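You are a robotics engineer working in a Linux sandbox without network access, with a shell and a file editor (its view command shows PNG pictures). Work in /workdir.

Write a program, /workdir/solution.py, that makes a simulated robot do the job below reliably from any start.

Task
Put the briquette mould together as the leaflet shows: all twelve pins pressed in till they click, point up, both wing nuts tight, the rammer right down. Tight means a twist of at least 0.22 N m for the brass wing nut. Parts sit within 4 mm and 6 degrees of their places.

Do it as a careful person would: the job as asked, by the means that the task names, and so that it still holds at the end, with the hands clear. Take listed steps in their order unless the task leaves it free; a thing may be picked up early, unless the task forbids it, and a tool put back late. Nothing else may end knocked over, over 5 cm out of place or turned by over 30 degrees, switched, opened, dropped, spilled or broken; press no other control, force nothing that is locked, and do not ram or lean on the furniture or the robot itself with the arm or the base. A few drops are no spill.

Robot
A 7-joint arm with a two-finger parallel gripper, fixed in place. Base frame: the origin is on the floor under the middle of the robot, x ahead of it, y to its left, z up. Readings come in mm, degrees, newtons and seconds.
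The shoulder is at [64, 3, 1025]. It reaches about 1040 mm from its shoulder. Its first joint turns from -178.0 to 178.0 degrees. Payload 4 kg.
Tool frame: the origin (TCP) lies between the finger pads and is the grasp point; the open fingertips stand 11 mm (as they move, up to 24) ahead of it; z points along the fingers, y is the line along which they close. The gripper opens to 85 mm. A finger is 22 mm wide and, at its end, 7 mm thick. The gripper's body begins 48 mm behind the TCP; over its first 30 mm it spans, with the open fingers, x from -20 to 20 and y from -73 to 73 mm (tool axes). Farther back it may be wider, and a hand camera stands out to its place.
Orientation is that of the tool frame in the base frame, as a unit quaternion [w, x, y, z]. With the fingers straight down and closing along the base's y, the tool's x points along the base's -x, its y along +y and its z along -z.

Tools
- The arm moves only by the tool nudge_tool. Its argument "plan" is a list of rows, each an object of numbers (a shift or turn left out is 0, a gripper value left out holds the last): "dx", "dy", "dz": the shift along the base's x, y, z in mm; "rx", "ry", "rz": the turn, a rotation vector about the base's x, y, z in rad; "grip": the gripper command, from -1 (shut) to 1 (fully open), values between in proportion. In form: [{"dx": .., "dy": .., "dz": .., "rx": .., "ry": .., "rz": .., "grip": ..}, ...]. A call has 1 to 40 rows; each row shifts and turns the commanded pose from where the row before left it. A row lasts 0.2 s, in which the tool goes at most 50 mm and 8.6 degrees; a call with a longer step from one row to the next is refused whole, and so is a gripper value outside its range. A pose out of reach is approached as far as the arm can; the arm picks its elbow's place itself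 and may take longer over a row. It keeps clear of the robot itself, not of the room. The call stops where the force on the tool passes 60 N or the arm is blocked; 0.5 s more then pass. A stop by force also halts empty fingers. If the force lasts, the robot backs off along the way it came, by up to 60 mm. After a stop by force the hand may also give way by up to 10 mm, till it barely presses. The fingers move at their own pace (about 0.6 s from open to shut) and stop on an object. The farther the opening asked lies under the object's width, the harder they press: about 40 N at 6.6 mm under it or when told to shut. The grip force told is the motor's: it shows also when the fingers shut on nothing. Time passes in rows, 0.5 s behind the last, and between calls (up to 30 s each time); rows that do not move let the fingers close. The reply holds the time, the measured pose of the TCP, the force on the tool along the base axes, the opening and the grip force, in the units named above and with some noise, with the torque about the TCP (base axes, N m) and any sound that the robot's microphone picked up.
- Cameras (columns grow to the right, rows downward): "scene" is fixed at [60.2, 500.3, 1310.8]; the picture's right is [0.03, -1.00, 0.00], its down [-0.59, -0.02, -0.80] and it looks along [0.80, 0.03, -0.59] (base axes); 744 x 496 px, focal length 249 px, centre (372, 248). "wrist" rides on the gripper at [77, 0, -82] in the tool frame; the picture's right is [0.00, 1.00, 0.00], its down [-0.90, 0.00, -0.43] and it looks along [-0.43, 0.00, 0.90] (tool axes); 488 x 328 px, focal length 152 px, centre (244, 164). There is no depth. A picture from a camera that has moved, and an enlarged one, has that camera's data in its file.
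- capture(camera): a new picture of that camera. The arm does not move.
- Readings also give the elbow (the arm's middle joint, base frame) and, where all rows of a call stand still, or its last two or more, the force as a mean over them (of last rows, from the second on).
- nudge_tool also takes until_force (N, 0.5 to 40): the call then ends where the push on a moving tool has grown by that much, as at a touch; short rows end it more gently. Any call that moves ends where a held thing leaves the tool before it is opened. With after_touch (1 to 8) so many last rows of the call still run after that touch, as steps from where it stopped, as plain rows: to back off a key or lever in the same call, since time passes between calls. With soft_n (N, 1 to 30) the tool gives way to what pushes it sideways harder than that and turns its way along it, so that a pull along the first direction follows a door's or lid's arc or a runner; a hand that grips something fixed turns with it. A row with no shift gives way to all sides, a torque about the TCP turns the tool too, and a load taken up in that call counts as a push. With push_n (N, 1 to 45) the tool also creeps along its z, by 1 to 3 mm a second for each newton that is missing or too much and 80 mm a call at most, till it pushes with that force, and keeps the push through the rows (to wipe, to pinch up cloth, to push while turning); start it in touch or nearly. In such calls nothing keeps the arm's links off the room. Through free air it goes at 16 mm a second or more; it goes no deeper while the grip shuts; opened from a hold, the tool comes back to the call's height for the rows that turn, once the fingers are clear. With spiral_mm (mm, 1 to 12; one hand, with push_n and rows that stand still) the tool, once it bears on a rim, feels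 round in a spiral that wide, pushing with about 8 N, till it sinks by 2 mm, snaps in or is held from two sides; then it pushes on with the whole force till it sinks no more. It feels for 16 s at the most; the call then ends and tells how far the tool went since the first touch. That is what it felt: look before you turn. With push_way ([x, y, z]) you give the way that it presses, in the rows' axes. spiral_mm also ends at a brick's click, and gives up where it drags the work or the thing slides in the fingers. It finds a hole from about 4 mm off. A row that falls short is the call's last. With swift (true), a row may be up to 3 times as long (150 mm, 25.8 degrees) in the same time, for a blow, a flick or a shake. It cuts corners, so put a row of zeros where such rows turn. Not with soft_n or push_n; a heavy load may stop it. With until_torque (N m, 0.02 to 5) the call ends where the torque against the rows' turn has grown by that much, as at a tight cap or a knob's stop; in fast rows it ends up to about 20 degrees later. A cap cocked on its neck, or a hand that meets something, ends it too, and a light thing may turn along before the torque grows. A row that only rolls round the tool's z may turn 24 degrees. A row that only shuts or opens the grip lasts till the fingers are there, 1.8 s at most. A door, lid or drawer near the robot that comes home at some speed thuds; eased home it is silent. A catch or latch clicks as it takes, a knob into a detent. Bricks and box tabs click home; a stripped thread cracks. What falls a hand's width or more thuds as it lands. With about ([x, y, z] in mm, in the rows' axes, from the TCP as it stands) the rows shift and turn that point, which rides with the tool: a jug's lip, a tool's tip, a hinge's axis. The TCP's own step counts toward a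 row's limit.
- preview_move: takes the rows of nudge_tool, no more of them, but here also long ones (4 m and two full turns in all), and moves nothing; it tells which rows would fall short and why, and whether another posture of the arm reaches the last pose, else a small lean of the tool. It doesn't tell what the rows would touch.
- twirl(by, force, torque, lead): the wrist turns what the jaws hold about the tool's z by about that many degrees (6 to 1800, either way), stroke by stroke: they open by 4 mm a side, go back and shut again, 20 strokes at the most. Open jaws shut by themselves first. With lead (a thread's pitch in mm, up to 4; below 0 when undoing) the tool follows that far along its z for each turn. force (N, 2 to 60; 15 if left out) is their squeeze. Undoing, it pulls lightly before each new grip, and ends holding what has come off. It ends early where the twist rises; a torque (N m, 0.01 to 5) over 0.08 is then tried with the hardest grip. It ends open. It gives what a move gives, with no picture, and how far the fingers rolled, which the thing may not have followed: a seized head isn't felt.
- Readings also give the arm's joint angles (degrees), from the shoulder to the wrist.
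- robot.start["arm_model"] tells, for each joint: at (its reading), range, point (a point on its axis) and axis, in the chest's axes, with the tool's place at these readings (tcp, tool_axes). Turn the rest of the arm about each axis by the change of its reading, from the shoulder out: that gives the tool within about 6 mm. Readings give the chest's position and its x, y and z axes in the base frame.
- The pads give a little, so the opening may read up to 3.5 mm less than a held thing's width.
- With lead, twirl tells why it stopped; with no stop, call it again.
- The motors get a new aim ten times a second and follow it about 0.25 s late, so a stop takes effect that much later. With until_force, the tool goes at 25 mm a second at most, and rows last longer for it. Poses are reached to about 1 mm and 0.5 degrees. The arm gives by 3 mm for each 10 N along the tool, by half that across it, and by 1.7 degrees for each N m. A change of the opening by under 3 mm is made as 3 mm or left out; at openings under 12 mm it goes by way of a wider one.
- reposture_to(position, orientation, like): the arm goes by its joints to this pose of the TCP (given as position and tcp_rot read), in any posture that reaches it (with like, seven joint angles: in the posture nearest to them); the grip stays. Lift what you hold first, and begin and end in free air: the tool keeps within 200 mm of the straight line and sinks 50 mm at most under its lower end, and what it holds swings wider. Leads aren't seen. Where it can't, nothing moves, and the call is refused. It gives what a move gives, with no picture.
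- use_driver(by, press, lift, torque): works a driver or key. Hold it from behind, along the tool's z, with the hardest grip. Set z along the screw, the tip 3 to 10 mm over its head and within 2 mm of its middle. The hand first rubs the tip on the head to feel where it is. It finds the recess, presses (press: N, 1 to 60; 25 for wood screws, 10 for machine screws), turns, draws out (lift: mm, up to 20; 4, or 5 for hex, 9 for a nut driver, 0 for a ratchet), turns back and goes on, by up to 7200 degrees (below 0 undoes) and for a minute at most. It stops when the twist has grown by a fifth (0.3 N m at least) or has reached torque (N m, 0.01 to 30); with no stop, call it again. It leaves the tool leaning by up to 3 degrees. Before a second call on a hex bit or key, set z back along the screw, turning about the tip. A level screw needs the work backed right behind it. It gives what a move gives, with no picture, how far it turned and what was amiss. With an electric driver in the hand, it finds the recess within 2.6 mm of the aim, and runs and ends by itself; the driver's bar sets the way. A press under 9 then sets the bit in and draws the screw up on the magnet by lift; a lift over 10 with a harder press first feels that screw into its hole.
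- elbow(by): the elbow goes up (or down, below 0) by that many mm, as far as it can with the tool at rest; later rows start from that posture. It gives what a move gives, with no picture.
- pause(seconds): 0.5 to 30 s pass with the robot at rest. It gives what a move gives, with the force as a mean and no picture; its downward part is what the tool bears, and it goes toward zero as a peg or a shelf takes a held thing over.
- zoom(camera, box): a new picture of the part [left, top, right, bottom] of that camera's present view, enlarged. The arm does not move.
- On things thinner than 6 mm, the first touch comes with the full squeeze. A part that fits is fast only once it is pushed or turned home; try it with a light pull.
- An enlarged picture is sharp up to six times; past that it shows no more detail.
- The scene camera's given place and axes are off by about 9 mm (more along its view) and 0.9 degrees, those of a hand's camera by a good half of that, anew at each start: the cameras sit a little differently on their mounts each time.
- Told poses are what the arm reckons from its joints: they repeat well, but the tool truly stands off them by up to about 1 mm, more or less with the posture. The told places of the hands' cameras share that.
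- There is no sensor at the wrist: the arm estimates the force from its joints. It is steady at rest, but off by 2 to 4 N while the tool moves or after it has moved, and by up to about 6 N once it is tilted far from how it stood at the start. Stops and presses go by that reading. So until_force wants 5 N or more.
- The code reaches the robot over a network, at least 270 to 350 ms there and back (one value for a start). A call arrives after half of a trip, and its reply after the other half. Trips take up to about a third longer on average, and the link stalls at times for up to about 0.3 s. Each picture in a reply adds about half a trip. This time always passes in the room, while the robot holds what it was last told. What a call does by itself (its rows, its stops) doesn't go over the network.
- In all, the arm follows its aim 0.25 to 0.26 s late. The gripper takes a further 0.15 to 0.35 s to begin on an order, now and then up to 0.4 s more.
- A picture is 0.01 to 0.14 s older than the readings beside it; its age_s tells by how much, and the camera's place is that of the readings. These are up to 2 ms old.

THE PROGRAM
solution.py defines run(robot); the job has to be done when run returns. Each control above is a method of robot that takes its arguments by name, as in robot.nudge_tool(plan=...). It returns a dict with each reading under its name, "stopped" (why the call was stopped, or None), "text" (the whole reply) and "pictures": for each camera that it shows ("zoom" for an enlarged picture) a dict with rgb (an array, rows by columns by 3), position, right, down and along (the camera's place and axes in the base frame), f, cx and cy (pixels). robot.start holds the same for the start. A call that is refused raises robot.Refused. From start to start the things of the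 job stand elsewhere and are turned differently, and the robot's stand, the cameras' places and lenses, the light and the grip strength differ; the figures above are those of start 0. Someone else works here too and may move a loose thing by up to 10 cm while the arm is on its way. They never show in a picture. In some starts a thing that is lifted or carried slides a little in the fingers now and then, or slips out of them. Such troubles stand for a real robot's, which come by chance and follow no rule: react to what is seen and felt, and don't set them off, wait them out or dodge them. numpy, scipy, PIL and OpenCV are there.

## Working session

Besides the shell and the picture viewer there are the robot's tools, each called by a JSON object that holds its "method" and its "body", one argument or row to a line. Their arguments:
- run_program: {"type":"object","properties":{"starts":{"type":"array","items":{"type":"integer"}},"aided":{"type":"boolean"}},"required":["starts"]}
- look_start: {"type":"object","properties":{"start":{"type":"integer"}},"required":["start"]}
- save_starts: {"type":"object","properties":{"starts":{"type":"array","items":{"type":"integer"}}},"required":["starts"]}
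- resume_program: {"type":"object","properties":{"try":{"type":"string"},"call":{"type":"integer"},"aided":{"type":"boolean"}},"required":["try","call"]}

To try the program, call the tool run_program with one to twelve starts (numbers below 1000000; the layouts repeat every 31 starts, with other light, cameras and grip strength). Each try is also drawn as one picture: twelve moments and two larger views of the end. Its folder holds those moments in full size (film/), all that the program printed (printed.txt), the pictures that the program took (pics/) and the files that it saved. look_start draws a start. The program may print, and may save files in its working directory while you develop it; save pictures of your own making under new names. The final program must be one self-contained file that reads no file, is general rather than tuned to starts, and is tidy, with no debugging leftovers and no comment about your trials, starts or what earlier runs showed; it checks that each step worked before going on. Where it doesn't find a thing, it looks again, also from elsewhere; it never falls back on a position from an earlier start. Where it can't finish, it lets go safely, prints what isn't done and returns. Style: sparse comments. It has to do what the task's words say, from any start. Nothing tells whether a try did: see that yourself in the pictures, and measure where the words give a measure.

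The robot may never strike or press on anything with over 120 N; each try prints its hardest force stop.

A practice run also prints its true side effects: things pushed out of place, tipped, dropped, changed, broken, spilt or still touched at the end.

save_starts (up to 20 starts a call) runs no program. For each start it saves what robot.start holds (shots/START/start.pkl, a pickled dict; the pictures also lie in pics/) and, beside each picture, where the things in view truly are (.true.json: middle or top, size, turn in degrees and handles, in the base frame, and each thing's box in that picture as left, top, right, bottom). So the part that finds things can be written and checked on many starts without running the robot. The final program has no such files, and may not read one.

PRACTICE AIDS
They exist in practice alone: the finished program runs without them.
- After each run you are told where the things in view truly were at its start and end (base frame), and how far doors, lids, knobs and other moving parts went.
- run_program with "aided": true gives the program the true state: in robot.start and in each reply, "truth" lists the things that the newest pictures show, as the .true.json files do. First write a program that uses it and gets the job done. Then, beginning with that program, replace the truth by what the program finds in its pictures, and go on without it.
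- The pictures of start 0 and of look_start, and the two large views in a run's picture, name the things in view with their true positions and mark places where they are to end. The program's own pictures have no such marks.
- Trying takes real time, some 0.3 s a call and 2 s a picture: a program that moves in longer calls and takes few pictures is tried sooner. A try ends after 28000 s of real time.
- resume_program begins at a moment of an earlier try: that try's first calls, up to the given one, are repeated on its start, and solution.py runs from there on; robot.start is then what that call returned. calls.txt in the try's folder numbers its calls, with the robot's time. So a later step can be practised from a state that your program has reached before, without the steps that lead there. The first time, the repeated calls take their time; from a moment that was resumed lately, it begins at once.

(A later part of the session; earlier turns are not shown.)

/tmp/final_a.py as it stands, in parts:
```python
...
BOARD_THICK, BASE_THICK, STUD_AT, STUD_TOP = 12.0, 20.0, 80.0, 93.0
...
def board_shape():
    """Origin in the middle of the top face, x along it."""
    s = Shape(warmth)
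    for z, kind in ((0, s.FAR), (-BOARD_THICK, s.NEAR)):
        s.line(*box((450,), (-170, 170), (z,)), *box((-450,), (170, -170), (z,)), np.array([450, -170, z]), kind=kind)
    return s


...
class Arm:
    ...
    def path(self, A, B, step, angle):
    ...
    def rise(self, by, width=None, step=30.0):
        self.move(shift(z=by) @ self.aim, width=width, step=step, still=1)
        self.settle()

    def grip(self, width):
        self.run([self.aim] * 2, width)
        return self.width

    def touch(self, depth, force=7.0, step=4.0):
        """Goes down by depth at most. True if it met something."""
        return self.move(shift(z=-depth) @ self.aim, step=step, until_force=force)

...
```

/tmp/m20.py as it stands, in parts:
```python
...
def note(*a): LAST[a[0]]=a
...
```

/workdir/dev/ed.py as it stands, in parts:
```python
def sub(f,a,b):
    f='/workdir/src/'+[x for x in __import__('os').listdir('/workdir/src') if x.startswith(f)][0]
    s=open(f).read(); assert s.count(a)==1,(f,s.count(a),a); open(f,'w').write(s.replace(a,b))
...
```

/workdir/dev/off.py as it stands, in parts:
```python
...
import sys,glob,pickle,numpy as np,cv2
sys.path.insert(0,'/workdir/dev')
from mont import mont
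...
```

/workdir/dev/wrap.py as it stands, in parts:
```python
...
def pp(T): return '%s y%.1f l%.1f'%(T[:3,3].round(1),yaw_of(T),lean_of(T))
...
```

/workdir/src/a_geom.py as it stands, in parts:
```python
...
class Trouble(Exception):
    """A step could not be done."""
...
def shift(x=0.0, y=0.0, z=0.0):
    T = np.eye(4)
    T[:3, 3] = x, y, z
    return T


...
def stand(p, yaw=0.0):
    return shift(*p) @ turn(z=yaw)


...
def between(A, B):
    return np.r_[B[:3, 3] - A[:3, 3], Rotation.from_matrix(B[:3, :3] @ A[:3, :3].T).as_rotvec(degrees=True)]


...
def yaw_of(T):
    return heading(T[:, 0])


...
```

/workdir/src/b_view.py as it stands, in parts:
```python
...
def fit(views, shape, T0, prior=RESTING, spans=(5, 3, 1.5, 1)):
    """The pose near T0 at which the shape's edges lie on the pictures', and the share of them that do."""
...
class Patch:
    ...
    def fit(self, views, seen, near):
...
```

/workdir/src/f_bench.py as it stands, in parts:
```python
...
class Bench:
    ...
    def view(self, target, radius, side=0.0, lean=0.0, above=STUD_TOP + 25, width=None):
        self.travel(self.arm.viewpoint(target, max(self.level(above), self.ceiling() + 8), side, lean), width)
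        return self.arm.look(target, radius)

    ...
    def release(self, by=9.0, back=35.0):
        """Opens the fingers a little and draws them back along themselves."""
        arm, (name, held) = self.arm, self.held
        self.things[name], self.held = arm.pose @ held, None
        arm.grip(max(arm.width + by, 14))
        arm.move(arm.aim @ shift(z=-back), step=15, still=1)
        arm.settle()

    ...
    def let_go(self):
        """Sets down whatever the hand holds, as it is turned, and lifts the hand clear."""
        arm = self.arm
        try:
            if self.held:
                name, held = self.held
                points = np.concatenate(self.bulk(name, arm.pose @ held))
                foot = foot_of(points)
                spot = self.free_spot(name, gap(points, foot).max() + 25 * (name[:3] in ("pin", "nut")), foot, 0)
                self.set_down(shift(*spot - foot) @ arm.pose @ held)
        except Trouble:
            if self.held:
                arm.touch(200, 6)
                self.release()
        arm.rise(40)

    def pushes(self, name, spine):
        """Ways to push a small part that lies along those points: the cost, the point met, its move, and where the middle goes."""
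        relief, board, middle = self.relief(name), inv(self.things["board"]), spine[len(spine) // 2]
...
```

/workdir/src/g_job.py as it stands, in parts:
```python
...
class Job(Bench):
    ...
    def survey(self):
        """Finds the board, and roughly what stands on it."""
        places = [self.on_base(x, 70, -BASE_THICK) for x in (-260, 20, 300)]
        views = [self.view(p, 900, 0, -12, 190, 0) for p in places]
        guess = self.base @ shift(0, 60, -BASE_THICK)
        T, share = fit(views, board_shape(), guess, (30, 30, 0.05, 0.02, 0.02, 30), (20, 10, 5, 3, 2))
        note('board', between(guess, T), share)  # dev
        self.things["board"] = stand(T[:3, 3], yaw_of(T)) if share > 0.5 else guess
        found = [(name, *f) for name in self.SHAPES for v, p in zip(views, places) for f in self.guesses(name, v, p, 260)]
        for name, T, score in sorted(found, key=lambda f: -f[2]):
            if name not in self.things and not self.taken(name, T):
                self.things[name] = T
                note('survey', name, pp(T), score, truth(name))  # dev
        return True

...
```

```bash
cd /workdir; sed -n 390,770p src/g_job.py
```

```text
        if clicked:
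            self.seated.add(k)
        return clicked or self.press_home(k)

    def press_home(self, k):
        """Presses on the point of the pin that stands in the hole."""
        arm, hole = self.arm, apply(self.base, HOLES[k])
        self.travel(down(hole + (PIN_LENGTH + 32) * UP, self.hole_yaw(k)[0]), 0)
        arm.touch(30, 6)
        clicked = arm.clicked | self.push(34, 26)
        top = arm.pose[2, 3] - tip_ahead(0) - self.level(PIN_LENGTH - PIN_DEPTH)
        arm.rise(45)
        note('home', k, clicked, top)  # dev
        if home := clicked or abs(top) < 1.5:
            self.seated.add(k)
        else:
            self.lost_at["pin"] = hole
        return home

    def push(self, depth, force):
        """Presses straight down, making up for the way that the arm bends. True at a click."""
        arm = self.arm
        arm.move(shift(*polar(-0.11 * depth, arm.azimuth(arm.aim[:3, 3]), -depth)) @ arm.aim, step=4, until_force=force)
        note('push', arm.heard, between(arm.aim, arm.pose), apply(inv(self.base), arm.pose[:3, 3]), arm.reply['force'])  # dev
        return arm.clicked

    def fit_pin(self, k):
        self.recount_pins(everywhere=False)
        for name in self.loose_pins():
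            for free in set(range(len(HOLES))) - self.seated:
                T = self.things.get(name)
                if T is not None and lean_of(T) < 8 and gap(T[:3, 3], apply(self.base, HOLES[free])) < 4 and T[2, 3] < self.level(-3):
                    del self.things[name]
                    self.press_home(free)
        if k in self.seated:
            return True
        if not self.next_pin():
            self.recount_pins(everywhere=True)
        if not self.next_pin():
            if not any(self.shove(name, PIN_SPINE) for name in self.loose_pins()):
                raise Trouble("a pin is missing or out of the fingers' reach")
            self.put_off = {}
        return self.take_pin(self.next_pin(), k) and self.set_pin(k)

    def in_the_way(self, name):
        return (abs(apply(inv(self.base) @ self.things[name], PIN_LENGTH / 2 * UP)[:2]) < (110, 75)).all()

    def next_pin(self):
        """Pins that are in the way on the base come first, then those that stand, then those that lie."""
        def rank(name):
            T = self.things[name]
            in_rack = min(gap(apply(self.things["rack"], RACK), T[:3, 3])) < 4
            group = 0 if self.in_the_way(name) else 3 if lean_of(T) > 30 else 2 if in_rack else 1
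            return group, gap(T[:3, 3], self.arm.shoulder) + gap(T[:3, 3], self.base[:3, 3])
        return min((name for name in self.loose_pins() if self.put_off.get(name) != len(self.seated)), key=rank, default=None)

    def press_pins(self):
        rack = apply(inv(self.base), self.things["rack"][:3, 3])
        for k in [0, 1, 2, 3] + sorted(range(4, 12), key=lambda k: (-round(HOLES[k, 1]), -gap(HOLES[k], rack))):
            self.attempt(lambda: self.fit_pin(k))
        return True

    def check_pins(self):
        """A lifter that was raised again on the pins may have drawn some out."""
        self.doubted = {k for k in self.doubted if not self.press_home(k)}
        return not self.doubted

    # ---- the lifter

    def fit_lifter(self):
        shape = self.SHAPES["lifter"]
        self.follow_base()
        T, posts = self.locate("lifter"), [(0, y, POST_TOP) for y in (-POST_AT, POST_AT)]
        if self.over_seat(T):
            if self.check_seat("lifter", posts):
                return True
            T = self.locate("lifter")
        grasps = [Grasp(T @ down([0, y, POST_TOP - depth], yaw, tilt) @ shift(z=-tip_ahead(15)), 15, 30,
                        2 * abs(np.sin(np.radians(yaw))) - 0.1 * depth)
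                  for y in (-POST_AT, POST_AT) for yaw in range(0, 360, 15) for tilt in range(0, 50, 8) for depth in (26, 22, 18)]
        seats = [self.base @ turn(z=a) for a in (0, 180)]
        grasp, goal, _ = self.choose("lifter", grasps, [shift(z=10) @ S for S in seats], (40, 85), self.bulk("lifter")[:2])
        if gap(T[:3, 3], self.base[:3, 3]) < 50:
            self.doubted = set(self.seated)
        if grasp is None or lean_of(T) > 35:
            return self.upend("lifter")
        seat = inv(self.base) @ shift(z=-10) @ goal
        note('grasp', apply(inv(T), grasp.tool[:3, 3]), yaw_of(inv(T) @ grasp.tool), tilt_of(grasp.tool))  # dev
        if not self.take("lifter", grasp, shape):
            return False
        self.slip_on(shape, seat, PIN_LENGTH + 5, (10,))
        self.release(8, 75)
        return self.check_seat("lifter", posts)

    # ---- the barrel

    def fit_barrel(self):
        shape = self.SHAPES["barrel"]
        self.follow_base()
        T, rim = self.locate("barrel"), [(0, y, BARREL_HIGH) for y in (-BARREL_WALL, BARREL_WALL)]
        if self.over_seat(T):
            if self.check_seat("barrel", rim):
                return True
            T = self.locate("barrel")
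        seats = [self.base @ SEATS["barrel"] @ turn(z=a) for a in (0, 180)]
        grasp, goal, _ = self.choose("barrel", [g.at(T) for g in wall_grasps((-90, 90), (0, 8, 16), (17, 14))],
                                     [shift(z=8) @ S for S in seats], (40, 80))
        if lean_of(T) > 35:
            return self.upend("barrel")
        if grasp is None:
            return self.fetch_barrel(T)
        seat = inv(self.base) @ shift(z=-8) @ goal
        note('grasp', apply(inv(T), grasp.tool[:3, 3]), yaw_of(inv(T) @ grasp.tool), tilt_of(grasp.tool))  # dev
        if not self.take("barrel", grasp, shape):
            return False
        self.slip_on(shape, seat, PIN_LENGTH, (30, 0))
        self.release(7, 45)
        return self.check_seat("barrel", rim)

    def fetch_barrel(self, T):
        """Stands the barrel nearer, where the hand can take it from straight above."""
        spot = self.free_spot("barrel", 62, self.on_base(200, -40))
        goals = [stand(spot, yaw_of(self.base) + a) for a in (0, 180, 30, 210, -30, 150)]
        goals = [G for G in goals if self.relief("barrel").above(np.concatenate(self.bulk("barrel", shift(z=1) @ G))) > 0]
        grasps = [g.at(T) for g in wall_grasps([a for a in range(0, 360, 10) if 25 < a % 180 < 155], range(0, 66, 5), (20, 16, 12, 9, 6))]
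        grasp, goal, _ = self.choose("barrel", grasps, goals, (40, 30), self.bulk("barrel")[1:])
        if grasp is None:
            return self.upend("barrel")
        note('grasp', apply(inv(T), grasp.tool[:3, 3]), yaw_of(inv(T) @ grasp.tool), tilt_of(grasp.tool), 'to', pp(inv(self.base) @ goal))  # dev
        if self.take("barrel", grasp, self.SHAPES["barrel"]):
            self.see_held(self.SHAPES["barrel"])
            self.set_down(goal)
        return False

    # ---- the wing nuts

    def measure_nut(self, name, near):
        """True if a nut other than the one already known lies there."""
        above = max(105, near[2] - self.level() + 45)
        for ways in (((-60, 25), (0, -8), (60, 25)), ((-90, 12), (-20, 20), (35, 10))):
            T, share = NUT_PATCH.find([self.view(near, 36, side, lean, above, 0) for side, lean in ways], near)
            note('nut', name, near, share, T is not None and (pp(inv(self.base) @ T), T[2, :3].round(2)), truth('nut', near))  # dev
            if not 0.25 < share < 0.65:
                break
            near = np.r_[apply(T, NUT_MIDDLE)[:2], near[2]]
        if share > 0.6 and all(norm(apply(T, NUT_MIDDLE) - p) > 9 for p in self.nuts()):
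            self.things[name] = T
        return name in self.things

    def nuts(self):
        return [apply(T, NUT_MIDDLE) for name, T in self.things.items() if name.startswith("nut")]

    def locate_nut(self, name):
        near = self.on_base(370, -50)
        if name in self.things:
            near = apply(self.things.pop(name), NUT_MIDDLE)
            if self.measure_nut(name, near):
                return True
        tried = []
        for place in self.places("nut", near):
            view, relief = self.view(place, 150, 0, -5, 150, 0), self.relief()
            for p in sorted((relief.hit(view.eye, p, 8) for p in spot_nuts(view, place[2] + 6)), key=lambda p: gap(p, place)):
                fresh = all(gap(p, q) > 18 for q in tried + self.nuts())
                if fresh and abs(apply(inv(self.things["board"]), p)[1]) < 270 and gap(p, self.arm.shoulder) < 980:
                    tried.append(p)
                    if self.measure_nut(name, p):
                        return True
        return False

    def nut_grasps(self, name, most_askew):
        T, relief, points, grasps = self.things[name], self.relief(name), skin(NUT_PIECES), []
        for met, axis, askew in nut_holds(points):
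            side = met @ axis
            middle = met.mean(0) + ((side.min() + side.max()) / 2 - side.mean()) * axis
            if askew <= most_askew and abs(T[2, :3] @ axis) < 0.75:
                grasps += pinches(apply(T, points), apply(T, middle), T[:3, :3] @ axis, np.ptp(side), relief, 0.08 * askew)
        return grasps

    def lying_goals(self, name, spot, upright):
        """Ways to lay the nut at the spot with the same side up, and what it would cost to stand it up from each."""
        T = self.things[name]
        roll = 180 - np.copysign(90 - np.copysign(17, T[2, 0]), T[2, 1])
        goals = [stand(spot + HUB_RADIUS * UP, a) @ turn(y=90) @ turn(z=roll) @ shift(*-NUT_MIDDLE) for a in range(0, 360, 15)]
        self.things[name], costs = goals[0], []
        grasps = self.nut_grasps(name, 0)
        for G in goals:
            self.things[name] = G
            turned = [g.at(G @ inv(goals[0])) for g in grasps]
            costs.append(min(self.choose(name, turned, upright[::2])[2], 6))
        self.things[name] = T
        return goals, list(ndimage.uniform_filter1d(np.array(costs, float) - min(costs), 3, mode="wrap"))

    def right_nut(self, name):
        """Stands the nut on its hub near the robot, or else lays it there so that this can be done next."""
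        T, spot = self.things[name], self.free_spot(name, 50, self.on_base(175, -50))
        upright = [stand(spot, a) for a in range(0, 360, 15)]
        grasp, goal, cost = self.choose(name, self.nut_grasps(name, 20), upright)
        note('upright', grasp and (round(grasp.width), round(grasp.cost, 1), round(tilt_of(grasp.tool)), round(tilt_of(goal @ inv(T) @ grasp.tool))), cost)  # dev
        if cost > -1.5:
            goals, costs = self.lying_goals(name, spot, upright)
            other = self.choose(name, self.nut_grasps(name, 50), goals, costs=costs)
            grasp, goal, cost = other if other[2] < cost - 2 else (grasp, goal, cost)
            note('flat', grasp and (round(grasp.width), round(grasp.cost, 1), round(tilt_of(grasp.tool)), round(tilt_of(goal @ inv(T) @ grasp.tool))), cost)  # dev
        if grasp is None:
            if not self.shove(name, NUT_SPINE):
                raise Trouble("a wing nut cannot be reached")
        elif self.take(name, grasp, NUT):
            self.see_held(NUT)
            self.set_down(goal)

    def find_nuts(self):
        for name in ("nut 0", "nut 1"):
            if name not in self.things:
                self.locate_nut(name)
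        return True

    def fit_nut(self, name, x):
        """Takes an upright nut by its hub and runs it down the stud at x."""
        if not self.locate_nut(name):
            raise Trouble("a wing nut was not found")
        T = self.things[name]
        if gap(T[:3, 3], self.on_base(x, 0)) < 5 and NUT_SEAT - 3 < T[2, 3] - self.level() < STUD_TOP - 2:
            return self.go_to_nut(name, x) and self.run_down(name, x)
        grasps = [Grasp(stand(T[:3, 3], yaw_of(T)) @ down([0, 0, 3], a) @ shift(z=-tip_ahead(16.6)), 16.6, 30) for a in (0, 180)]
        stud = self.on_base(x, 0, STUD_TOP + 5)
        grasp = self.choose(name, grasps, [stand(stud, a) for a in range(0, 360, 60)])[0] if lean_of(T) < 8 else None
        if grasp is None:
            self.right_nut(name)
            return False
        self.things[name] = stand(T[:3, 3], yaw_of(T))
        if not self.take(name, grasp, NUT):
            return False
        self.start_nut(x)
        return self.run_down(name, x)

    def twist(self, axis, by, step, still=2, **stops):
        """Turns the hand about the stud, following its thread. True if it was stopped."""
        arm, angles = self.arm, np.linspace(0, by, int(abs(by) / step) + 2)[1:]
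        poses = [stand(axis + PITCH * a / 360 * UP, a) @ shift(*-axis) @ arm.aim for a in angles]
        return arm.run(poses + poses[-1:] * still, **stops)

    def start_nut(self, x):
        """Sets the held nut on the stud and turns it till a light pull shows that the thread has it."""
        arm = self.arm
        yaw = arm.azimuth(self.on_base(x, 0)) + 90 + yaw_of(arm.pose @ self.held[1]) - arm.roll_of(arm.pose)
        across = apply(inv(self.base), arm.aim[:3, 3])[0] * x < 0
        behind_barrel = [self.on_base(s * 0.8 * x, 88) for s in (-1, 1)]
        self.carry(stand(self.on_base(x, 0, STUD_TOP + 12), yaw), [behind_barrel if across else ()])
        self.keep_base()
        for aside in ASIDE:
            goal = stand(self.on_base(x, 0, STUD_TOP) + aside, yaw)
            left = self.lower(goal, 6, 14)
            self.twist(self.on_base(x, 0), -179, 12, until_torque=0.6)
            low, before = arm.aim, arm.pose[2, 3]
            held = arm.move(shift(z=12) @ low, step=1.5, until_force=7)
            note('stud', left, held, arm.pose[2, 3] - before, arm.reply['force'], arm.width)  # dev
            self.check_hold()
            if held:
                arm.move(low, still=1)
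                name, held = self.held
                self.things[name], self.held = arm.pose @ held, None
                return
            arm.move(shift(z=10) @ goal @ inv(self.held[1]), still=1)
        raise Snag("a wing nut does not take the thread")

    def see_nut(self, name, axis):
        """Measures the height and turn of the nut on its stud. False if it is not there."""
        known = stand(np.r_[axis[:2], self.things[name][2, 3]], yaw_of(self.things[name]))
        view, best = self.arm.look(known[:3, 3] + NUT_MIDDLE, 30), (known, 0.0)
        for a in (0, 30, -30, 60, -60, 90):
            if best[1] < 0.75:
                best = max(best, fit([view], NUT, known @ turn(z=a), (0.5, 0.5, 5, 0.5, 0.5, 10), (3, 2, 1, 1)), key=lambda f: f[1])
        self.things[name] = stand(np.r_[axis[:2], best[0][2, 3]], yaw_of(best[0]))
        note('on stud', best[0][2, 3] - self.level(), best[1], between(known, best[0])[[0, 1, 5]], self.arm.reply['moment'][2])  # dev
        return best[1] > 0.45

    def go_to_nut(self, name, x):
        self.follow_base()
        axis, T = self.on_base(x, 0), self.things[name]
        az = self.arm.azimuth(axis)
        self.travel(down(np.r_[axis[:2], T[2, 3] + 35], az + wrap(yaw_of(T) - az, 180)), 50)
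        return True

    def stroke(self, name, axis, most, step):
        """Takes the hub of the nut on its stud and turns it down by that much at most. Returns the turn, and if it was stopped."""
        arm, T, az = self.arm, self.things[name], self.arm.azimuth(axis)
        roll = 70 + wrap(yaw_of(T) - az - 70, 180)
        back, goal = arm.roll_of(arm.aim) - az - roll, down(T[:3, 3] + (3 + tip_ahead(16.6)) * UP, az + roll)
        rolls = [arm.aim @ turn(z=a) for a in np.linspace(0, back, int(abs(back) / 23) + 2)[1:]]
        arm.run(rolls + arm.path(rolls[-1], goal, 15, 5) + [goal])
        arm.settle()
        arm.run([goal] * 2)
        arm.grip(0)
        stopped = self.twist(axis, -min(most, 100 + roll), step, until_torque=0.55)
        by = az + roll - arm.roll_of(arm.pose)
        self.things[name] = T @ stand(-PITCH * by / 360 * UP, -by)
        return by, stopped

    def open_on_nut(self, name, axis):
        self.arm.grip(50)
        if not self.see_nut(name, axis):
            raise Snag("a wing nut was not seen on its stud")
        return self.things[name][2, 3] - self.level(NUT_SEAT)

    def run_down(self, name, x):
        """Turns the nut till it is just over the barrel's ear. Tightened by itself, it would cock the barrel."""
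        axis, heights = self.on_base(x, 0), np.zeros(0)
        for _ in range(30):
            heights = np.r_[heights[-6:], self.open_on_nut(name, axis)]
            left = (np.median(heights) - 0.3) / PITCH * 360
            by, stopped = self.stroke(name, axis, min(left, 179), 12) if left > 25 else (0, True)
            heights -= PITCH * by / 360
            if stopped:
                self.arm.grip(50)
                self.arm.rise(45)
                return True
        raise Trouble("a wing nut does not run down its stud")

    def tighten(self, name, x):
        self.go_to_nut(name, x)
        arm, axis, idle = self.arm, self.on_base(x, 0), [self.arm.reply["moment"][2]]
        for _ in range(12):
            self.open_on_nut(name, axis)
            idle.append(arm.reply["moment"][2])
            stopped = self.stroke(name, axis, 179, 8)[1]
            held = inv(arm.pose) @ self.things[name]
            tight = (stopped or arm.reply["moment"][2] - np.mean(idle) > 0.4) and self.ease_home(axis, np.mean(idle))
            self.things[name] = arm.pose @ held
            if tight:
                self.twist(axis, 3, 3)
                if self.open_on_nut(name, axis) < 1.8:
                    arm.rise(45)
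                    return True
        raise Trouble("a wing nut does not get tight on the barrel's ear")

    def ease_home(self, axis, idle):
        """Turns on in small steps. True once the twist is well above what is asked, False if it stays slack."""
        twists, tight = [], False
        while len(twists) < 15:
            self.twist(axis, -4, 5, 4)
            twists.append(self.arm.reply["moment"][2] - idle)
            tight = twists[-1] > 0.9 or np.sum(twists[-2:]) > 2 * 0.62
            if tight or len(twists) > 2 and np.mean(twists[-3:]) < 0.25:
                break
        note('tighten', np.array(twists) * 10, self.arm.width, self.arm.heard, truth('nut', axis), truth('barrel'))  # dev
        return tight

    # ---- the rammer

    def fit_rammer(self):
        shape = self.SHAPES["rammer"]
        self.follow_base()
        if "rammer" in self.things and gap(self.things["rammer"][:3, 3], self.base[:3, 3]) < 20 and self.press_rammer(20):
            return True
        T = self.locate("rammer")
        grasps = [Grasp(T @ down([0, 0, KNOB_AT], yaw, tilt) @ shift(z=10 - tip_ahead(34)), 34, 56)
                  for yaw in range(0, 360, 10) for tilt in range(0, 66, 5)]
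        seats = [self.base @ SEATS["rammer"] @ turn(z=a) for a in range(0, 360, 90)]
        grasp, goal, _ = self.choose("rammer", grasps, seats, (60, 110))
        if grasp is None or lean_of(T) > 35:
            return self.upend("rammer")
        seat = inv(self.base) @ goal
        note('grasp', apply(inv(T), grasp.tool[:3, 3]), yaw_of(inv(T) @ grasp.tool), tilt_of(grasp.tool))  # dev
        if not self.take("rammer", grasp, shape):
            return False
        self.slip_on(shape, seat, STUD_TOP + 22, (0,))
        self.release(16, 45)
        return self.press_rammer(12)

    def press_rammer(self, force):
        """Presses on the knob. True if the rammer is right down."""
        knob = np.r_[self.base[:2, 3], self.things["rammer"][2, 3] + RAMMER_HIGH]
        top = self.press_on(knob, force) - self.level(LIFTER_THICK + RAMMER_HIGH)
        note('knob', top, truth('rammer'))  # dev
        return abs(top) < 3
```

```bash
cd /workdir; cat dev/ed.py; cat > /tmp/e1.py <<'EOF'
import sys; sys.path.insert(0,'/workdir/dev')
from ed import *
sub('g_', '''        views = [self.view(p, 900, 0, -12, 190, 0) for p in places]
        guess = self.base @ shift(0, 60, -BASE_THICK)
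        T, share = fit(views, board_shape(), guess, (30, 30, 0.05, 0.02, 0.02, 30), (20, 10, 5, 3, 2))
        note('board', between(guess, T), share)  # dev
        self.things["board"] = stand(T[:3, 3], yaw_of(T)) if share > 0.5 else guess
''', '''        for side, enough in ((0, 0.5), (35, 0.45), (-35, 0.35)):
            views = [self.view(p, 900, side, -12, 190, 0) for p in places]
            T, share = fit(views, board_shape(), self.base @ shift(0, 60, -BASE_THICK), (30, 30, 0.05, 0.02, 0.02, 30), (20, 10, 5, 3, 2))
            note('board', pp(inv(self.base) @ T), share)  # dev
            if share > enough:
                break
        else:
            raise Trouble("the board under the parts was not found")
        self.things["board"] = stand(T[:3, 3], yaw_of(T))
''')
sub('f_', '''                arm.touch(200, 6)
                self.release()
        arm.rise(40)
''', '''                arm.touch(200, 6)
                self.release()
        if arm.width > 1 and arm.reply["finger_force"] > 10:
            arm.grip(arm.width + 9)
        arm.rise(40)
''')
EOF
python /tmp/e1.py; cat src/a_geom.py src/b_view.py
```

```text
def sub(f,a,b):
    f='/workdir/src/'+[x for x in __import__('os').listdir('/workdir/src') if x.startswith(f)][0]
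    s=open(f).read(); assert s.count(a)==1,(f,s.count(a),a); open(f,'w').write(s.replace(a,b))
def cut(f,a,z,b):
    """replaces from a up to (not including) z"""
    f='/workdir/src/'+[x for x in __import__('os').listdir('/workdir/src') if x.startswith(f)][0]
    s=open(f).read(); assert s.count(a)==1,(f,s.count(a),a); i=s.index(a); k=s.index(z,i+1) if z else len(s); open(f,'w').write(s[:i]+b+s[k:])
"""Assembles the briquette mould: pins, lifter, barrel, wing nuts, rammer. Units: mm, degrees, N."""
from contextlib import suppress
from functools import lru_cache

import cv2
import numpy as np
from numpy.linalg import inv, norm
from scipy import ndimage
from scipy.spatial import ConvexHull
from scipy.spatial.transform import Rotation

UP = np.array([0.0, 0.0, 1.0])


class Trouble(Exception):
    """A step could not be done."""


class Snag(Trouble):
    """Something went wrong that is worth another try."""


# ---------------------------------------------------------------- poses (4 x 4)

def shift(x=0.0, y=0.0, z=0.0):
    T = np.eye(4)
    T[:3, 3] = x, y, z
    return T


def turn(x=0.0, y=0.0, z=0.0):
    T = np.eye(4)
    T[:3, :3] = Rotation.from_rotvec([x, y, z], degrees=True).as_matrix()
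    return T


def stand(p, yaw=0.0):
    return shift(*p) @ turn(z=yaw)


def down(p, yaw, tilt=0.0):
    """Tool pointing down, its x toward yaw, leaning so that it points that way by tilt."""
    return stand(p, yaw) @ turn(y=-tilt) @ turn(x=180)


def facing(p, eye):
    """A pose at p with its z toward the eye."""
    T = shift(*p)
    T[:3, :3] = Rotation.align_vectors([eye - p], [UP])[0].as_matrix()
    return T


def apply(T, P):
    return np.asarray(P, float) @ T[:3, :3].T + T[:3, 3]


def moved(T, x):
    """T shifted by x[:3] and turned by x[3:] about its own origin, in the outer axes."""
    M = turn(*x[3:6]) @ T
    M[:3, 3] = T[:3, 3] + x[:3]
    return M


def between(A, B):
    return np.r_[B[:3, 3] - A[:3, 3], Rotation.from_matrix(B[:3, :3] @ A[:3, :3].T).as_rotvec(degrees=True)]


def heading(v):
    return float(np.degrees(np.arctan2(v[1], v[0])))


def yaw_of(T):
    return heading(T[:, 0])


def lean_of(T):
    return float(np.degrees(np.arccos(np.clip(T[2, 2], -1, 1))))


def wrap(a, period=360.0):
    return (a + period / 2) % period - period / 2


def polar(r, a, z=0.0):
    a = np.radians(a)
    return np.stack(np.broadcast_arrays(r * np.cos(a), r * np.sin(a), z), -1)


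def gap(a, b):
    return norm(np.asarray(a)[..., :2] - np.asarray(b)[..., :2], axis=-1)


def foot_of(points):
    return np.r_[points[:, :2].mean(0), points[:, 2].min()]


def box(xs, ys, zs):
    return np.array([[x, y, z] for x in xs for y in ys for z in zs], float)


def drum(r, z0, z1, at=(0, 0), step=18):
    return np.concatenate([polar(r, np.arange(0, 360, step), z) for z in (z0, z1)]) + np.r_[at[:2], 0]


def disc(r):
    return np.concatenate([polar(s, np.arange(0, 360, 10)) for s in np.arange(r, 0, -10)])


def tip_ahead(width):
    """How far the fingertips stand ahead of the TCP at this opening."""
    return float(np.sqrt(57.15 ** 2 - (width / 2 - 4.9) ** 2) - 32.5)


# ---------------------------------------------------------------- pictures

class View:
    """A picture with its camera's pose. A wrist picture follows the shared mount, which gets calibrated."""

    def __init__(self, pic, tool=None, mount=None, width=85.0):
        self.rgb = cv2.GaussianBlur(pic["rgb"].astype(np.float32), (0, 0), 0.7)
        self.f, self.centre = pic["f"], np.array([pic["cx"], pic["cy"]]) - 0.5
        self.told = shift(*pic["position"])
        self.told[:3, :3] = Rotation.from_matrix(np.array([pic["right"], pic["down"], pic["along"]]).T).as_matrix()
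        self.tool, self.mount = tool, mount
        self.free = np.ones(self.rgb.shape[:2], np.float32)
        if tool is not None:
            self.hide_fingers(width)

    @property
    def pose(self):
        return self.told if self.tool is None else self.tool @ self.mount

    @property
    def eye(self):
        return self.pose[:3, 3]

    def project(self, P, pose=None):
        T = self.pose if pose is None else pose
        c = (np.asarray(P, float) - T[:3, 3]) @ T[:3, :3]
        return self.f * c[..., :2] / np.maximum(c[..., 2:], 1.0) + self.centre

    def on_plane(self, uv, z):
        T = self.pose
        uv = np.asarray(uv, float)
        d = np.concatenate([(uv - self.centre) / self.f, np.ones_like(uv[..., :1])], -1) @ T[:3, :3].T
        return T[:3, 3] + d * (z - T[2, 3]) / np.minimum(d[..., 2:], -1e-3)

    def scale(self, p):
        return self.f / norm(self.eye - p)

    def hide(self, P):
        cv2.fillConvexPoly(self.free, cv2.convexHull(np.clip(self.project(P), -9e3, 9e3).astype(np.int32)), 0)

    def hide_fingers(self, width):
        tip, w = tip_ahead(width), width / 2
        for s in (-1, 1):
            self.hide(apply(self.tool, box((-12.5, 12.5), (s * (w - 1.5), s * (w + 15)), (tip - 42, tip + 1.5))))
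            self.hide(apply(self.tool, box((-21, 21), (s * (w - 2), s * (w + 34)), (tip - 52, tip - 36))))
            self.hide(apply(self.tool, np.r_[box((-21, 21), (s * (w - 2), s * (w + 34)), (tip - 50,)),
                                             box((-21, 21), (0, s * 72), (-65,))]))

    def sample(self, image, uv):
        uv = np.clip(uv, -9e3, 9e3).astype(np.float32)
        flat = uv.reshape(uv.shape[0], -1, 2)
        out = cv2.remap(image, flat[..., 0], flat[..., 1], cv2.INTER_LINEAR, borderMode=cv2.BORDER_CONSTANT)
        return out.reshape(uv.shape[:-1] + image.shape[2:])

    def plan(self, plane, half, step):
        """The picture redrawn square on to the plane of that pose: colours, validity, places."""
        g, centre = np.arange(-half, half + step / 2, step), plane[:3, 3]
        P = apply(plane, np.stack(np.broadcast_arrays(g[None, :], g[:, None], 0.0), -1))
        uv = self.project(P)
        blur = 0.4 * step * self.scale(centre)
        rgb = cv2.GaussianBlur(self.rgb, (0, 0), blur) if blur > 0.7 else self.rgb
        return self.sample(rgb, uv), self.sample(self.free, uv) > 0.99, P


def greenness(rgb):
    return (rgb[..., 1] - rgb[..., 0]) / 300


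def redness(rgb):
    return (rgb[..., 0] - 2 * rgb[..., 1] + rgb[..., 2]) / (rgb[..., 0] + 30)


def steeliness(rgb):
    return (rgb[..., 2] - 0.9 * rgb[..., 1] + 0.18 * rgb[..., 0]) / (rgb[..., 1] + 25) / 2


def brassiness(rgb):
    return (rgb[..., 1] - rgb[..., 2]) / (np.maximum(rgb[..., 0], rgb[..., 1]) + 12)


class Shape:
    """Edges of a part as seen from above: points with the level direction that leads off the part."""
    TOP, FAR, NEAR, INNER = range(4)

    def __init__(self, tint=None, level=0.0, period=360):
        self.tint, self.level, self.period = tint, level, period
        self.P, self.out, self.kind, self.rods = np.zeros((0, 3)), np.zeros((0, 3)), np.zeros(0), []

    def add(self, P, out, kind):
        self.P, self.out = np.r_[self.P, P], np.r_[self.out, np.broadcast_to(out, P.shape)]
        self.kind = np.r_[self.kind, np.full(len(P), kind)]

    def ring(self, c, r, kind=TOP, hole=False, keep=None):
        out = polar(1.0, np.linspace(0, 360, int(np.clip(2.2 * r, 18, 110)), endpoint=False))
        if keep is not None:
            out = out[keep(r * out)]
        self.add(np.asarray(c) + r * out, -out if hole else out, kind)

    def line(self, *corners, kind=TOP):
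        """Straight edges that have the part on their left."""
        for a, b in zip(corners, corners[1:]):
            self.add(np.linspace(a, b, int(norm(b - a) / 3) + 2), np.cross(b - a, UP) / norm(b - a), kind)

    def rod(self, c, r, z0, z1, sides=True, taper=0.0):
        self.rods.append((np.asarray(c, float)[:2], r, z0, z1, sides, taper))

    def seen_from(self, eye):
        facing = ((eye - self.P) * self.out).sum(1) > 0
        keep = (self.kind == self.TOP) | ((self.kind == self.NEAR) == facing)
        P, out = self.P[keep], self.out[keep]
        along = np.cross(UP, out)
        for c, r, z0, z1, sides, taper in self.rods:
            cosine = (r - taper * (eye[2] - z0)) / max(gap(eye, c), 1e-6)
            if sides and abs(cosine) < 0.8:
                rise = np.linspace(1, z1 - z0 - 1, int((z1 - z0) / (1.2 if taper else 3)) + 1)[:, None]
                for s in (-1, 1):
                    o = np.tile(polar(1.0, heading(eye[:2] - c) + s * np.degrees(np.arccos(cosine))), (len(rise), 1))
                    P, out = np.r_[P, np.r_[c, z0] + (r - taper * rise) * o + rise * UP], np.r_[out, o]
                    along = np.r_[along, UP - taper * o]
        clear = np.ones(len(P), bool)
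        d = eye - P
        for c, r, z0, z1, _, taper in self.rods:
            r -= taper * (z1 - z0)
            t = ((c - P[:, :2]) * d[:, :2]).sum(1) / ((d[:, :2] ** 2).sum(1) + 1e-9)
            lo, hi = np.maximum((z0 - P[:, 2]) / d[:, 2], 0), (z1 - P[:, 2]) / d[:, 2]
            nearest = gap(P + np.clip(t, lo, hi)[:, None] * d, c)
            clear &= (hi < 1e-3) | (nearest > np.where(gap(P, c) > r + 0.1, r + 0.7, r - 0.1))
        return P[clear], along[clear], out[clear]


class Solid:
    """A part made of convex pieces, known by its outline from wherever it is seen."""

    def __init__(self, pieces, tint=None):
        self.pieces, self.tint, self.middle = pieces, tint, np.concatenate(pieces).mean(0)

    def seen_from(self, eye):
        ahead = (self.middle - eye) / norm(self.middle - eye)
        axes = np.linalg.svd(ahead[None])[2][1:]

        def flat(P):
            return (200 * (P - eye) @ axes.T / ((P - eye) @ ahead)[:, None]).astype(np.float32)
        hulls = [P[cv2.convexHull(flat(P), returnPoints=False)[:, 0]] for P in self.pieces]
        points, along = [], []
        for hull in hulls:
            others = [flat(h) for h in hulls if h is not hull]
            for a, b in zip(hull, np.roll(hull, -1, 0)):
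                n = min(int(norm(b - a) / 1.5 + 0.5), 16)
                P = a + np.outer(np.arange(n) + 0.5, b - a) / max(n, 1)
                for p, uv in zip(P, flat(P).tolist() if n else ()):
                    if all(cv2.pointPolygonTest(h, uv, True) < -0.6 for h in others):
                        points.append(p)
                        along.append((b - a) / norm(b - a))
        points, along = np.reshape(points, (-1, 3)), np.reshape(along, (-1, 3))
        out = np.cross(along, ahead)
        return points, along, out * np.sign((out * (points - self.middle)).sum(1))[:, None]


def find_edges(view, shape, T, span):
    """Looks across each edge of the shape, span mm either way: its points, their normals and finds in the picture."""
    P, along, out = shape.seen_from(apply(inv(T), view.eye))
    uv = view.project(apply(T, P))
    t = view.project(apply(T, P + along)) - uv
    t /= norm(t, axis=1)[:, None] + 1e-9
    n = t[:, ::-1] * [1, -1]
    n *= np.where(((view.project(apply(T, P + out)) - uv) * n).sum(1) < 0, -1, 1)[:, None]
    reach = max(span * view.scale(T[:3, 3]), 2.0)
    s = np.arange(-int(reach) - 2, int(reach) + 3.0)
    grid = uv[:, None, None] + s[:, None, None] * n[:, None, None] + np.array([-1.5, 0, 1.5])[:, None] * t[:, None, None]
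    if not len(P):
        return P, n, uv, np.zeros(0)
    ok = view.sample(view.free, grid).min((1, 2)) > 0.99
    line = view.sample(view.rgb, grid).mean(2)
    if shape.tint:
        line = shape.tint(line)
        step = np.maximum(line[:, :-2] - line[:, 2:], 0)
    else:
        step = norm(line[:, :-2] - line[:, 2:], axis=2) / (line[:, 1:-1].sum(2) + 90)
    s, rows = s[1:-1], np.arange(len(P))
    peak = (step[:, 1:-1] >= step[:, :-2]) & (step[:, 1:-1] >= step[:, 2:])
    k = 1 + np.argmax(peak * np.sqrt(step[:, 1:-1]) * np.exp(-0.5 * (s[1:-1] / reach) ** 2), 1)
    a, b, c = step[rows, k - 1], step[rows, k], step[rows, k + 1]
    at = s[k] + np.clip(0.5 * (a - c) / np.minimum(a - 2 * b + c, -1e-9), -0.5, 0.5)
    weight = np.clip(b / 0.025 - 0.4, 0, 1) * peak[rows, k - 1]
    return P[ok], n[ok], (uv + at[:, None] * n)[ok], weight[ok]


def edge_errors(view, found, T, pose=None):
    P, n, uv, _ = found
    return ((view.project(apply(T, P), pose) - uv) * n).sum(1) / view.scale(T[:3, 3])


def descend(errors, weights, prior, x, width, rounds=4):
    """Robust least squares: errors(x) beyond width count for nothing, x is held to 0 within prior."""
    for _ in range(rounds):
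        e = errors(x)
        J = np.stack([(errors(x + 0.01 * d) - e) / 0.01 for d in np.eye(len(x))], 1)
        w = weights * np.clip(1 - (e / width) ** 2, 0, 1) ** 2
        hold = 1.0 / np.asarray(prior, float) ** 2
        x = x - np.linalg.solve(J.T @ (w[:, None] * J) + np.diag(hold), J.T @ (w * e) + hold * x)
    return x


RESTING = (30, 30, 0.3, 0.1, 0.1, 30)
LEVEL = (30, 30, 10, 0.02, 0.02, 30)
FREE = (30, 30, 10, 10, 10, 30)


def fit(views, shape, T0, prior=RESTING, spans=(5, 3, 1.5, 1)):
    """The pose near T0 at which the shape's edges lie on the pictures', and the share of them that do."""
    x = np.zeros(6)
    for span in spans:
        found = [find_edges(v, shape, moved(T0, x), span) for v in views]
        weights = np.concatenate([f[3] for f in found])
        if len(weights) < 12:
            return T0, 0.0

        def errors(y):
            T = moved(T0, y)
            return np.concatenate([edge_errors(v, f, T) for v, f in zip(views, found)])
        x = descend(errors, weights, prior, x, 1.2 * span)
    close = max(0.45, 0.7 / min(v.scale(T0[:3, 3]) for v in views))
    return moved(T0, x), float((weights * (abs(errors(x)) < close)).mean())


def best_of(fits):
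    return max(fits, key=lambda found: found[1], default=(None, 0.0))


def edge_field(rgb, valid, tint):
    """Edge directions as complex numbers of length up to 1; without a tint their angle is doubled."""
    rgb = cv2.GaussianBlur(rgb, (0, 0), 0.8)
    image = tint(rgb)[..., None] if tint else rgb
    gy, gx = np.gradient(image, axis=(0, 1))
    if tint:
        field = -(gx + 1j * gy)[..., 0]
        field /= abs(field) + 0.012
    else:
        field = ((gx + 1j * gy) ** 2).sum(2) / (rgb.sum(2) + 90) ** 2
        field /= abs(field) + 0.012 ** 2
    return field * ndimage.binary_erosion(valid, iterations=3)


def peaks(score, apart, count):
    top = np.argwhere((score == ndimage.maximum_filter(score, apart)) & (score > 0))
    return [tuple(k) for k in top[np.argsort(-score[tuple(top.T)])[:count]]]


def correlate(field, at, out):
    """How well edges with the directions out, at the complex offsets at, match the field about each of its cells."""
    r = int(abs(at).max()) + 2
    kernel = np.zeros((2 * r + 1, 2 * r + 1), complex)
    np.add.at(kernel, (np.rint(at.imag + r).astype(int), np.rint(at.real + r).astype(int)), out / len(at))
    return sum(cv2.filter2D(part(field).astype(np.float32), -1, part(kernel).astype(np.float32), borderType=cv2.BORDER_CONSTANT)
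               for part in (np.real, np.imag))


def search(views, shape, centre, half, step=2.0, count=3, apart=40):
    """Likely poses, best first and with their scores, of a part that stands at the height of centre."""
    plans = [v.plan(shift(*centre + shape.level * UP), half, step) for v in views]
    field, P = np.mean([edge_field(rgb, valid, shape.tint) for rgb, valid, _ in plans], 0), plans[0][2]
    flat = (abs(shape.P[:, 2] - shape.level) < 1) & (shape.kind < shape.NEAR)
    at, out = shape.P[flat] @ [1, 1j, 0] / step, shape.out[flat] @ [1, 1j, 0]
    yaws = np.arange(0, shape.period, 5.0)
    scores = [correlate(field, at * w, (out * w) ** (1 if shape.tint else 2)) for w in np.exp(1j * np.radians(yaws))]
    best, which = np.max(scores, 0), np.argmax(scores, 0)
    return [(stand(P[k] - shape.level * UP, yaws[which[k]]), float(best[k])) for k in peaks(best, int(apart / step), count)]


class Patch:
    """Finds a solid, however it lies, by the outline of its colour.

    colour(view, near) masks it, areas bound it in mm2, widths narrow the fit and lies are the (tip, roll) to start from."""

    def __init__(self, solid, middle, colour, areas, widths, lies):
        self.solid, self.middle, self.colour, self.areas, self.widths, self.lies = solid, middle, colour, areas, widths, lies

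    def outline(self, view, near):
        """The patch nearest to that place, and the points of its outline."""
        scale, aim, mask = view.scale(near), view.project(near), self.colour(view, near)
        joined = ndimage.label(ndimage.binary_dilation(mask, iterations=int(scale) + 1))[0] * mask
        big = [k for k in range(1, joined.max() + 1) if self.areas[0] < (joined == k).sum() / scale ** 2 < self.areas[1]]
        if not big:
            return None
        mask = joined == min(big, key=lambda k: norm(np.array(ndimage.center_of_mass(joined == k))[::-1] - aim))
        size = 2 * int(1.2 * scale) + 1
        mask = cv2.morphologyEx(mask.astype(np.uint8), cv2.MORPH_CLOSE, cv2.getStructuringElement(cv2.MORPH_ELLIPSE, (size, size)))
        mask = ndimage.binary_fill_holes(mask).astype(np.uint8)
        edge = np.concatenate(cv2.findContours(mask, cv2.RETR_EXTERNAL, cv2.CHAIN_APPROX_NONE)[0])[:, 0]
        edge = edge[cv2.erode(view.free, np.ones((5, 5)), borderValue=0)[edge[:, 1], edge[:, 0]] > 0]
        return (mask, edge[::len(edge) // 130 + 1].astype(float)) if len(edge) > 30 else None

    def hulls(self, view, T):
        return [cv2.convexHull(view.project(apply(T, P)).astype(np.float32))[:, 0] for P in self.solid.pieces]

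    def errors(self, view, edge, T):
        distances = []
        for hull in self.hulls(view, T):
            side = np.roll(hull, -1, 0) - hull
            n = side[:, ::-1] * [1, -1] / (norm(side, axis=1)[:, None] + 1e-9)
            distances.append((edge @ n.T - (hull * n).sum(1)).max(1))
        return (np.min(distances, 0) + 0.5) / view.scale(T[:3, 3])

    def overlap(self, view, mask, T):
        drawn = np.zeros_like(mask)
        for hull in self.hulls(view, T):
            cv2.fillConvexPoly(drawn, np.clip(hull, -9e3, 9e3).astype(np.int32), 1)
        drawn[view.free == 0] = 0
        return np.count_nonzero(drawn & mask) / max(np.count_nonzero(drawn | mask), 1)

    def match(self, seen, T0):
        middle, x = T0 @ shift(*self.middle), np.zeros(6)

        def errors(y):
            T = moved(middle, y) @ shift(*-self.middle)
            return np.concatenate([self.errors(v, edge, T) for v, (_, edge) in seen])
        for width in self.widths:
            x = descend(errors, 1.0, (30, 30, 30, 60, 60, 60), x, width, 3)
        return moved(middle, x) @ shift(*-self.middle)

    def fit(self, views, seen, near):
        A, rhs = 1e-4 * np.eye(3), 1e-4 * np.asarray(near)
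        for v, (mask, _) in seen:
            ray = v.on_plane(ndimage.center_of_mass(mask)[::-1], near[2]) - v.eye
            across = np.eye(3) - np.outer(ray, ray) / (ray @ ray)
            A, rhs = A + across, rhs + across @ v.eye
        middle = np.linalg.solve(A, rhs)
        guesses = [stand(middle, yaw) @ turn(x=tip) @ turn(z=roll) @ shift(*-self.middle) for yaw in range(0, 360, 20) for tip, roll in self.lies]
        guesses.sort(key=lambda T: -sum(self.overlap(v, mask, T) for v, (mask, _) in seen))
        return best_of(fit(views, self.solid, self.match(seen, T), (5, 5, 5, 20, 20, 20), (2, 1.5, 1, 0.7)) for T in guesses[:7])

    def find(self, views, near):
        """The pose of the solid that the views show near that place, and the share of its edges that match."""
        seen, best = [(v, o) for v in views if (o := self.outline(v, near))], (None, 0.0)
        for some in [seen] + [seen[:k] + seen[k + 1:] for k in range(len(seen))]:
            if len(some) > 1 and best[1] < 0.7:
                best = best_of([best, self.fit(views, some, near)])
        return best


def calibrate(views, shape, T0, mount):
    """Corrects the camera's mount, in place, so that all views agree on one pose of the shape."""
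    told, x = mount.copy(), np.zeros(12)
    each = [fit([v], shape, T0, (30, 30, 10, 1, 1, 30), (9, 6, 4, 2.5, 1.5))[0] for v in views]
    for width in (30, 3, 1.5, 1, 0.7):
        found = [find_edges(v, shape, T, 1.2) for v, T in zip(views, each)]

        def errors(y):
            T, M = moved(T0, y[:6]), moved(told, y[6:])
            return np.concatenate([edge_errors(v, f, T, v.tool @ M) for v, f in zip(views, found)])
        weights = np.concatenate([f[3] for f in found])
        x = descend(errors, weights, (50, 50, 50, 0.05, 0.05, 30, 5, 5, 1, 1, 1, 1), x, width)
        if width < 30:
            mount[:] = moved(told, x[6:])
            each = [moved(T0, x[:6])] * len(views)
    return each[0], float((weights * (abs(errors(x)) < 0.6)).mean())
```

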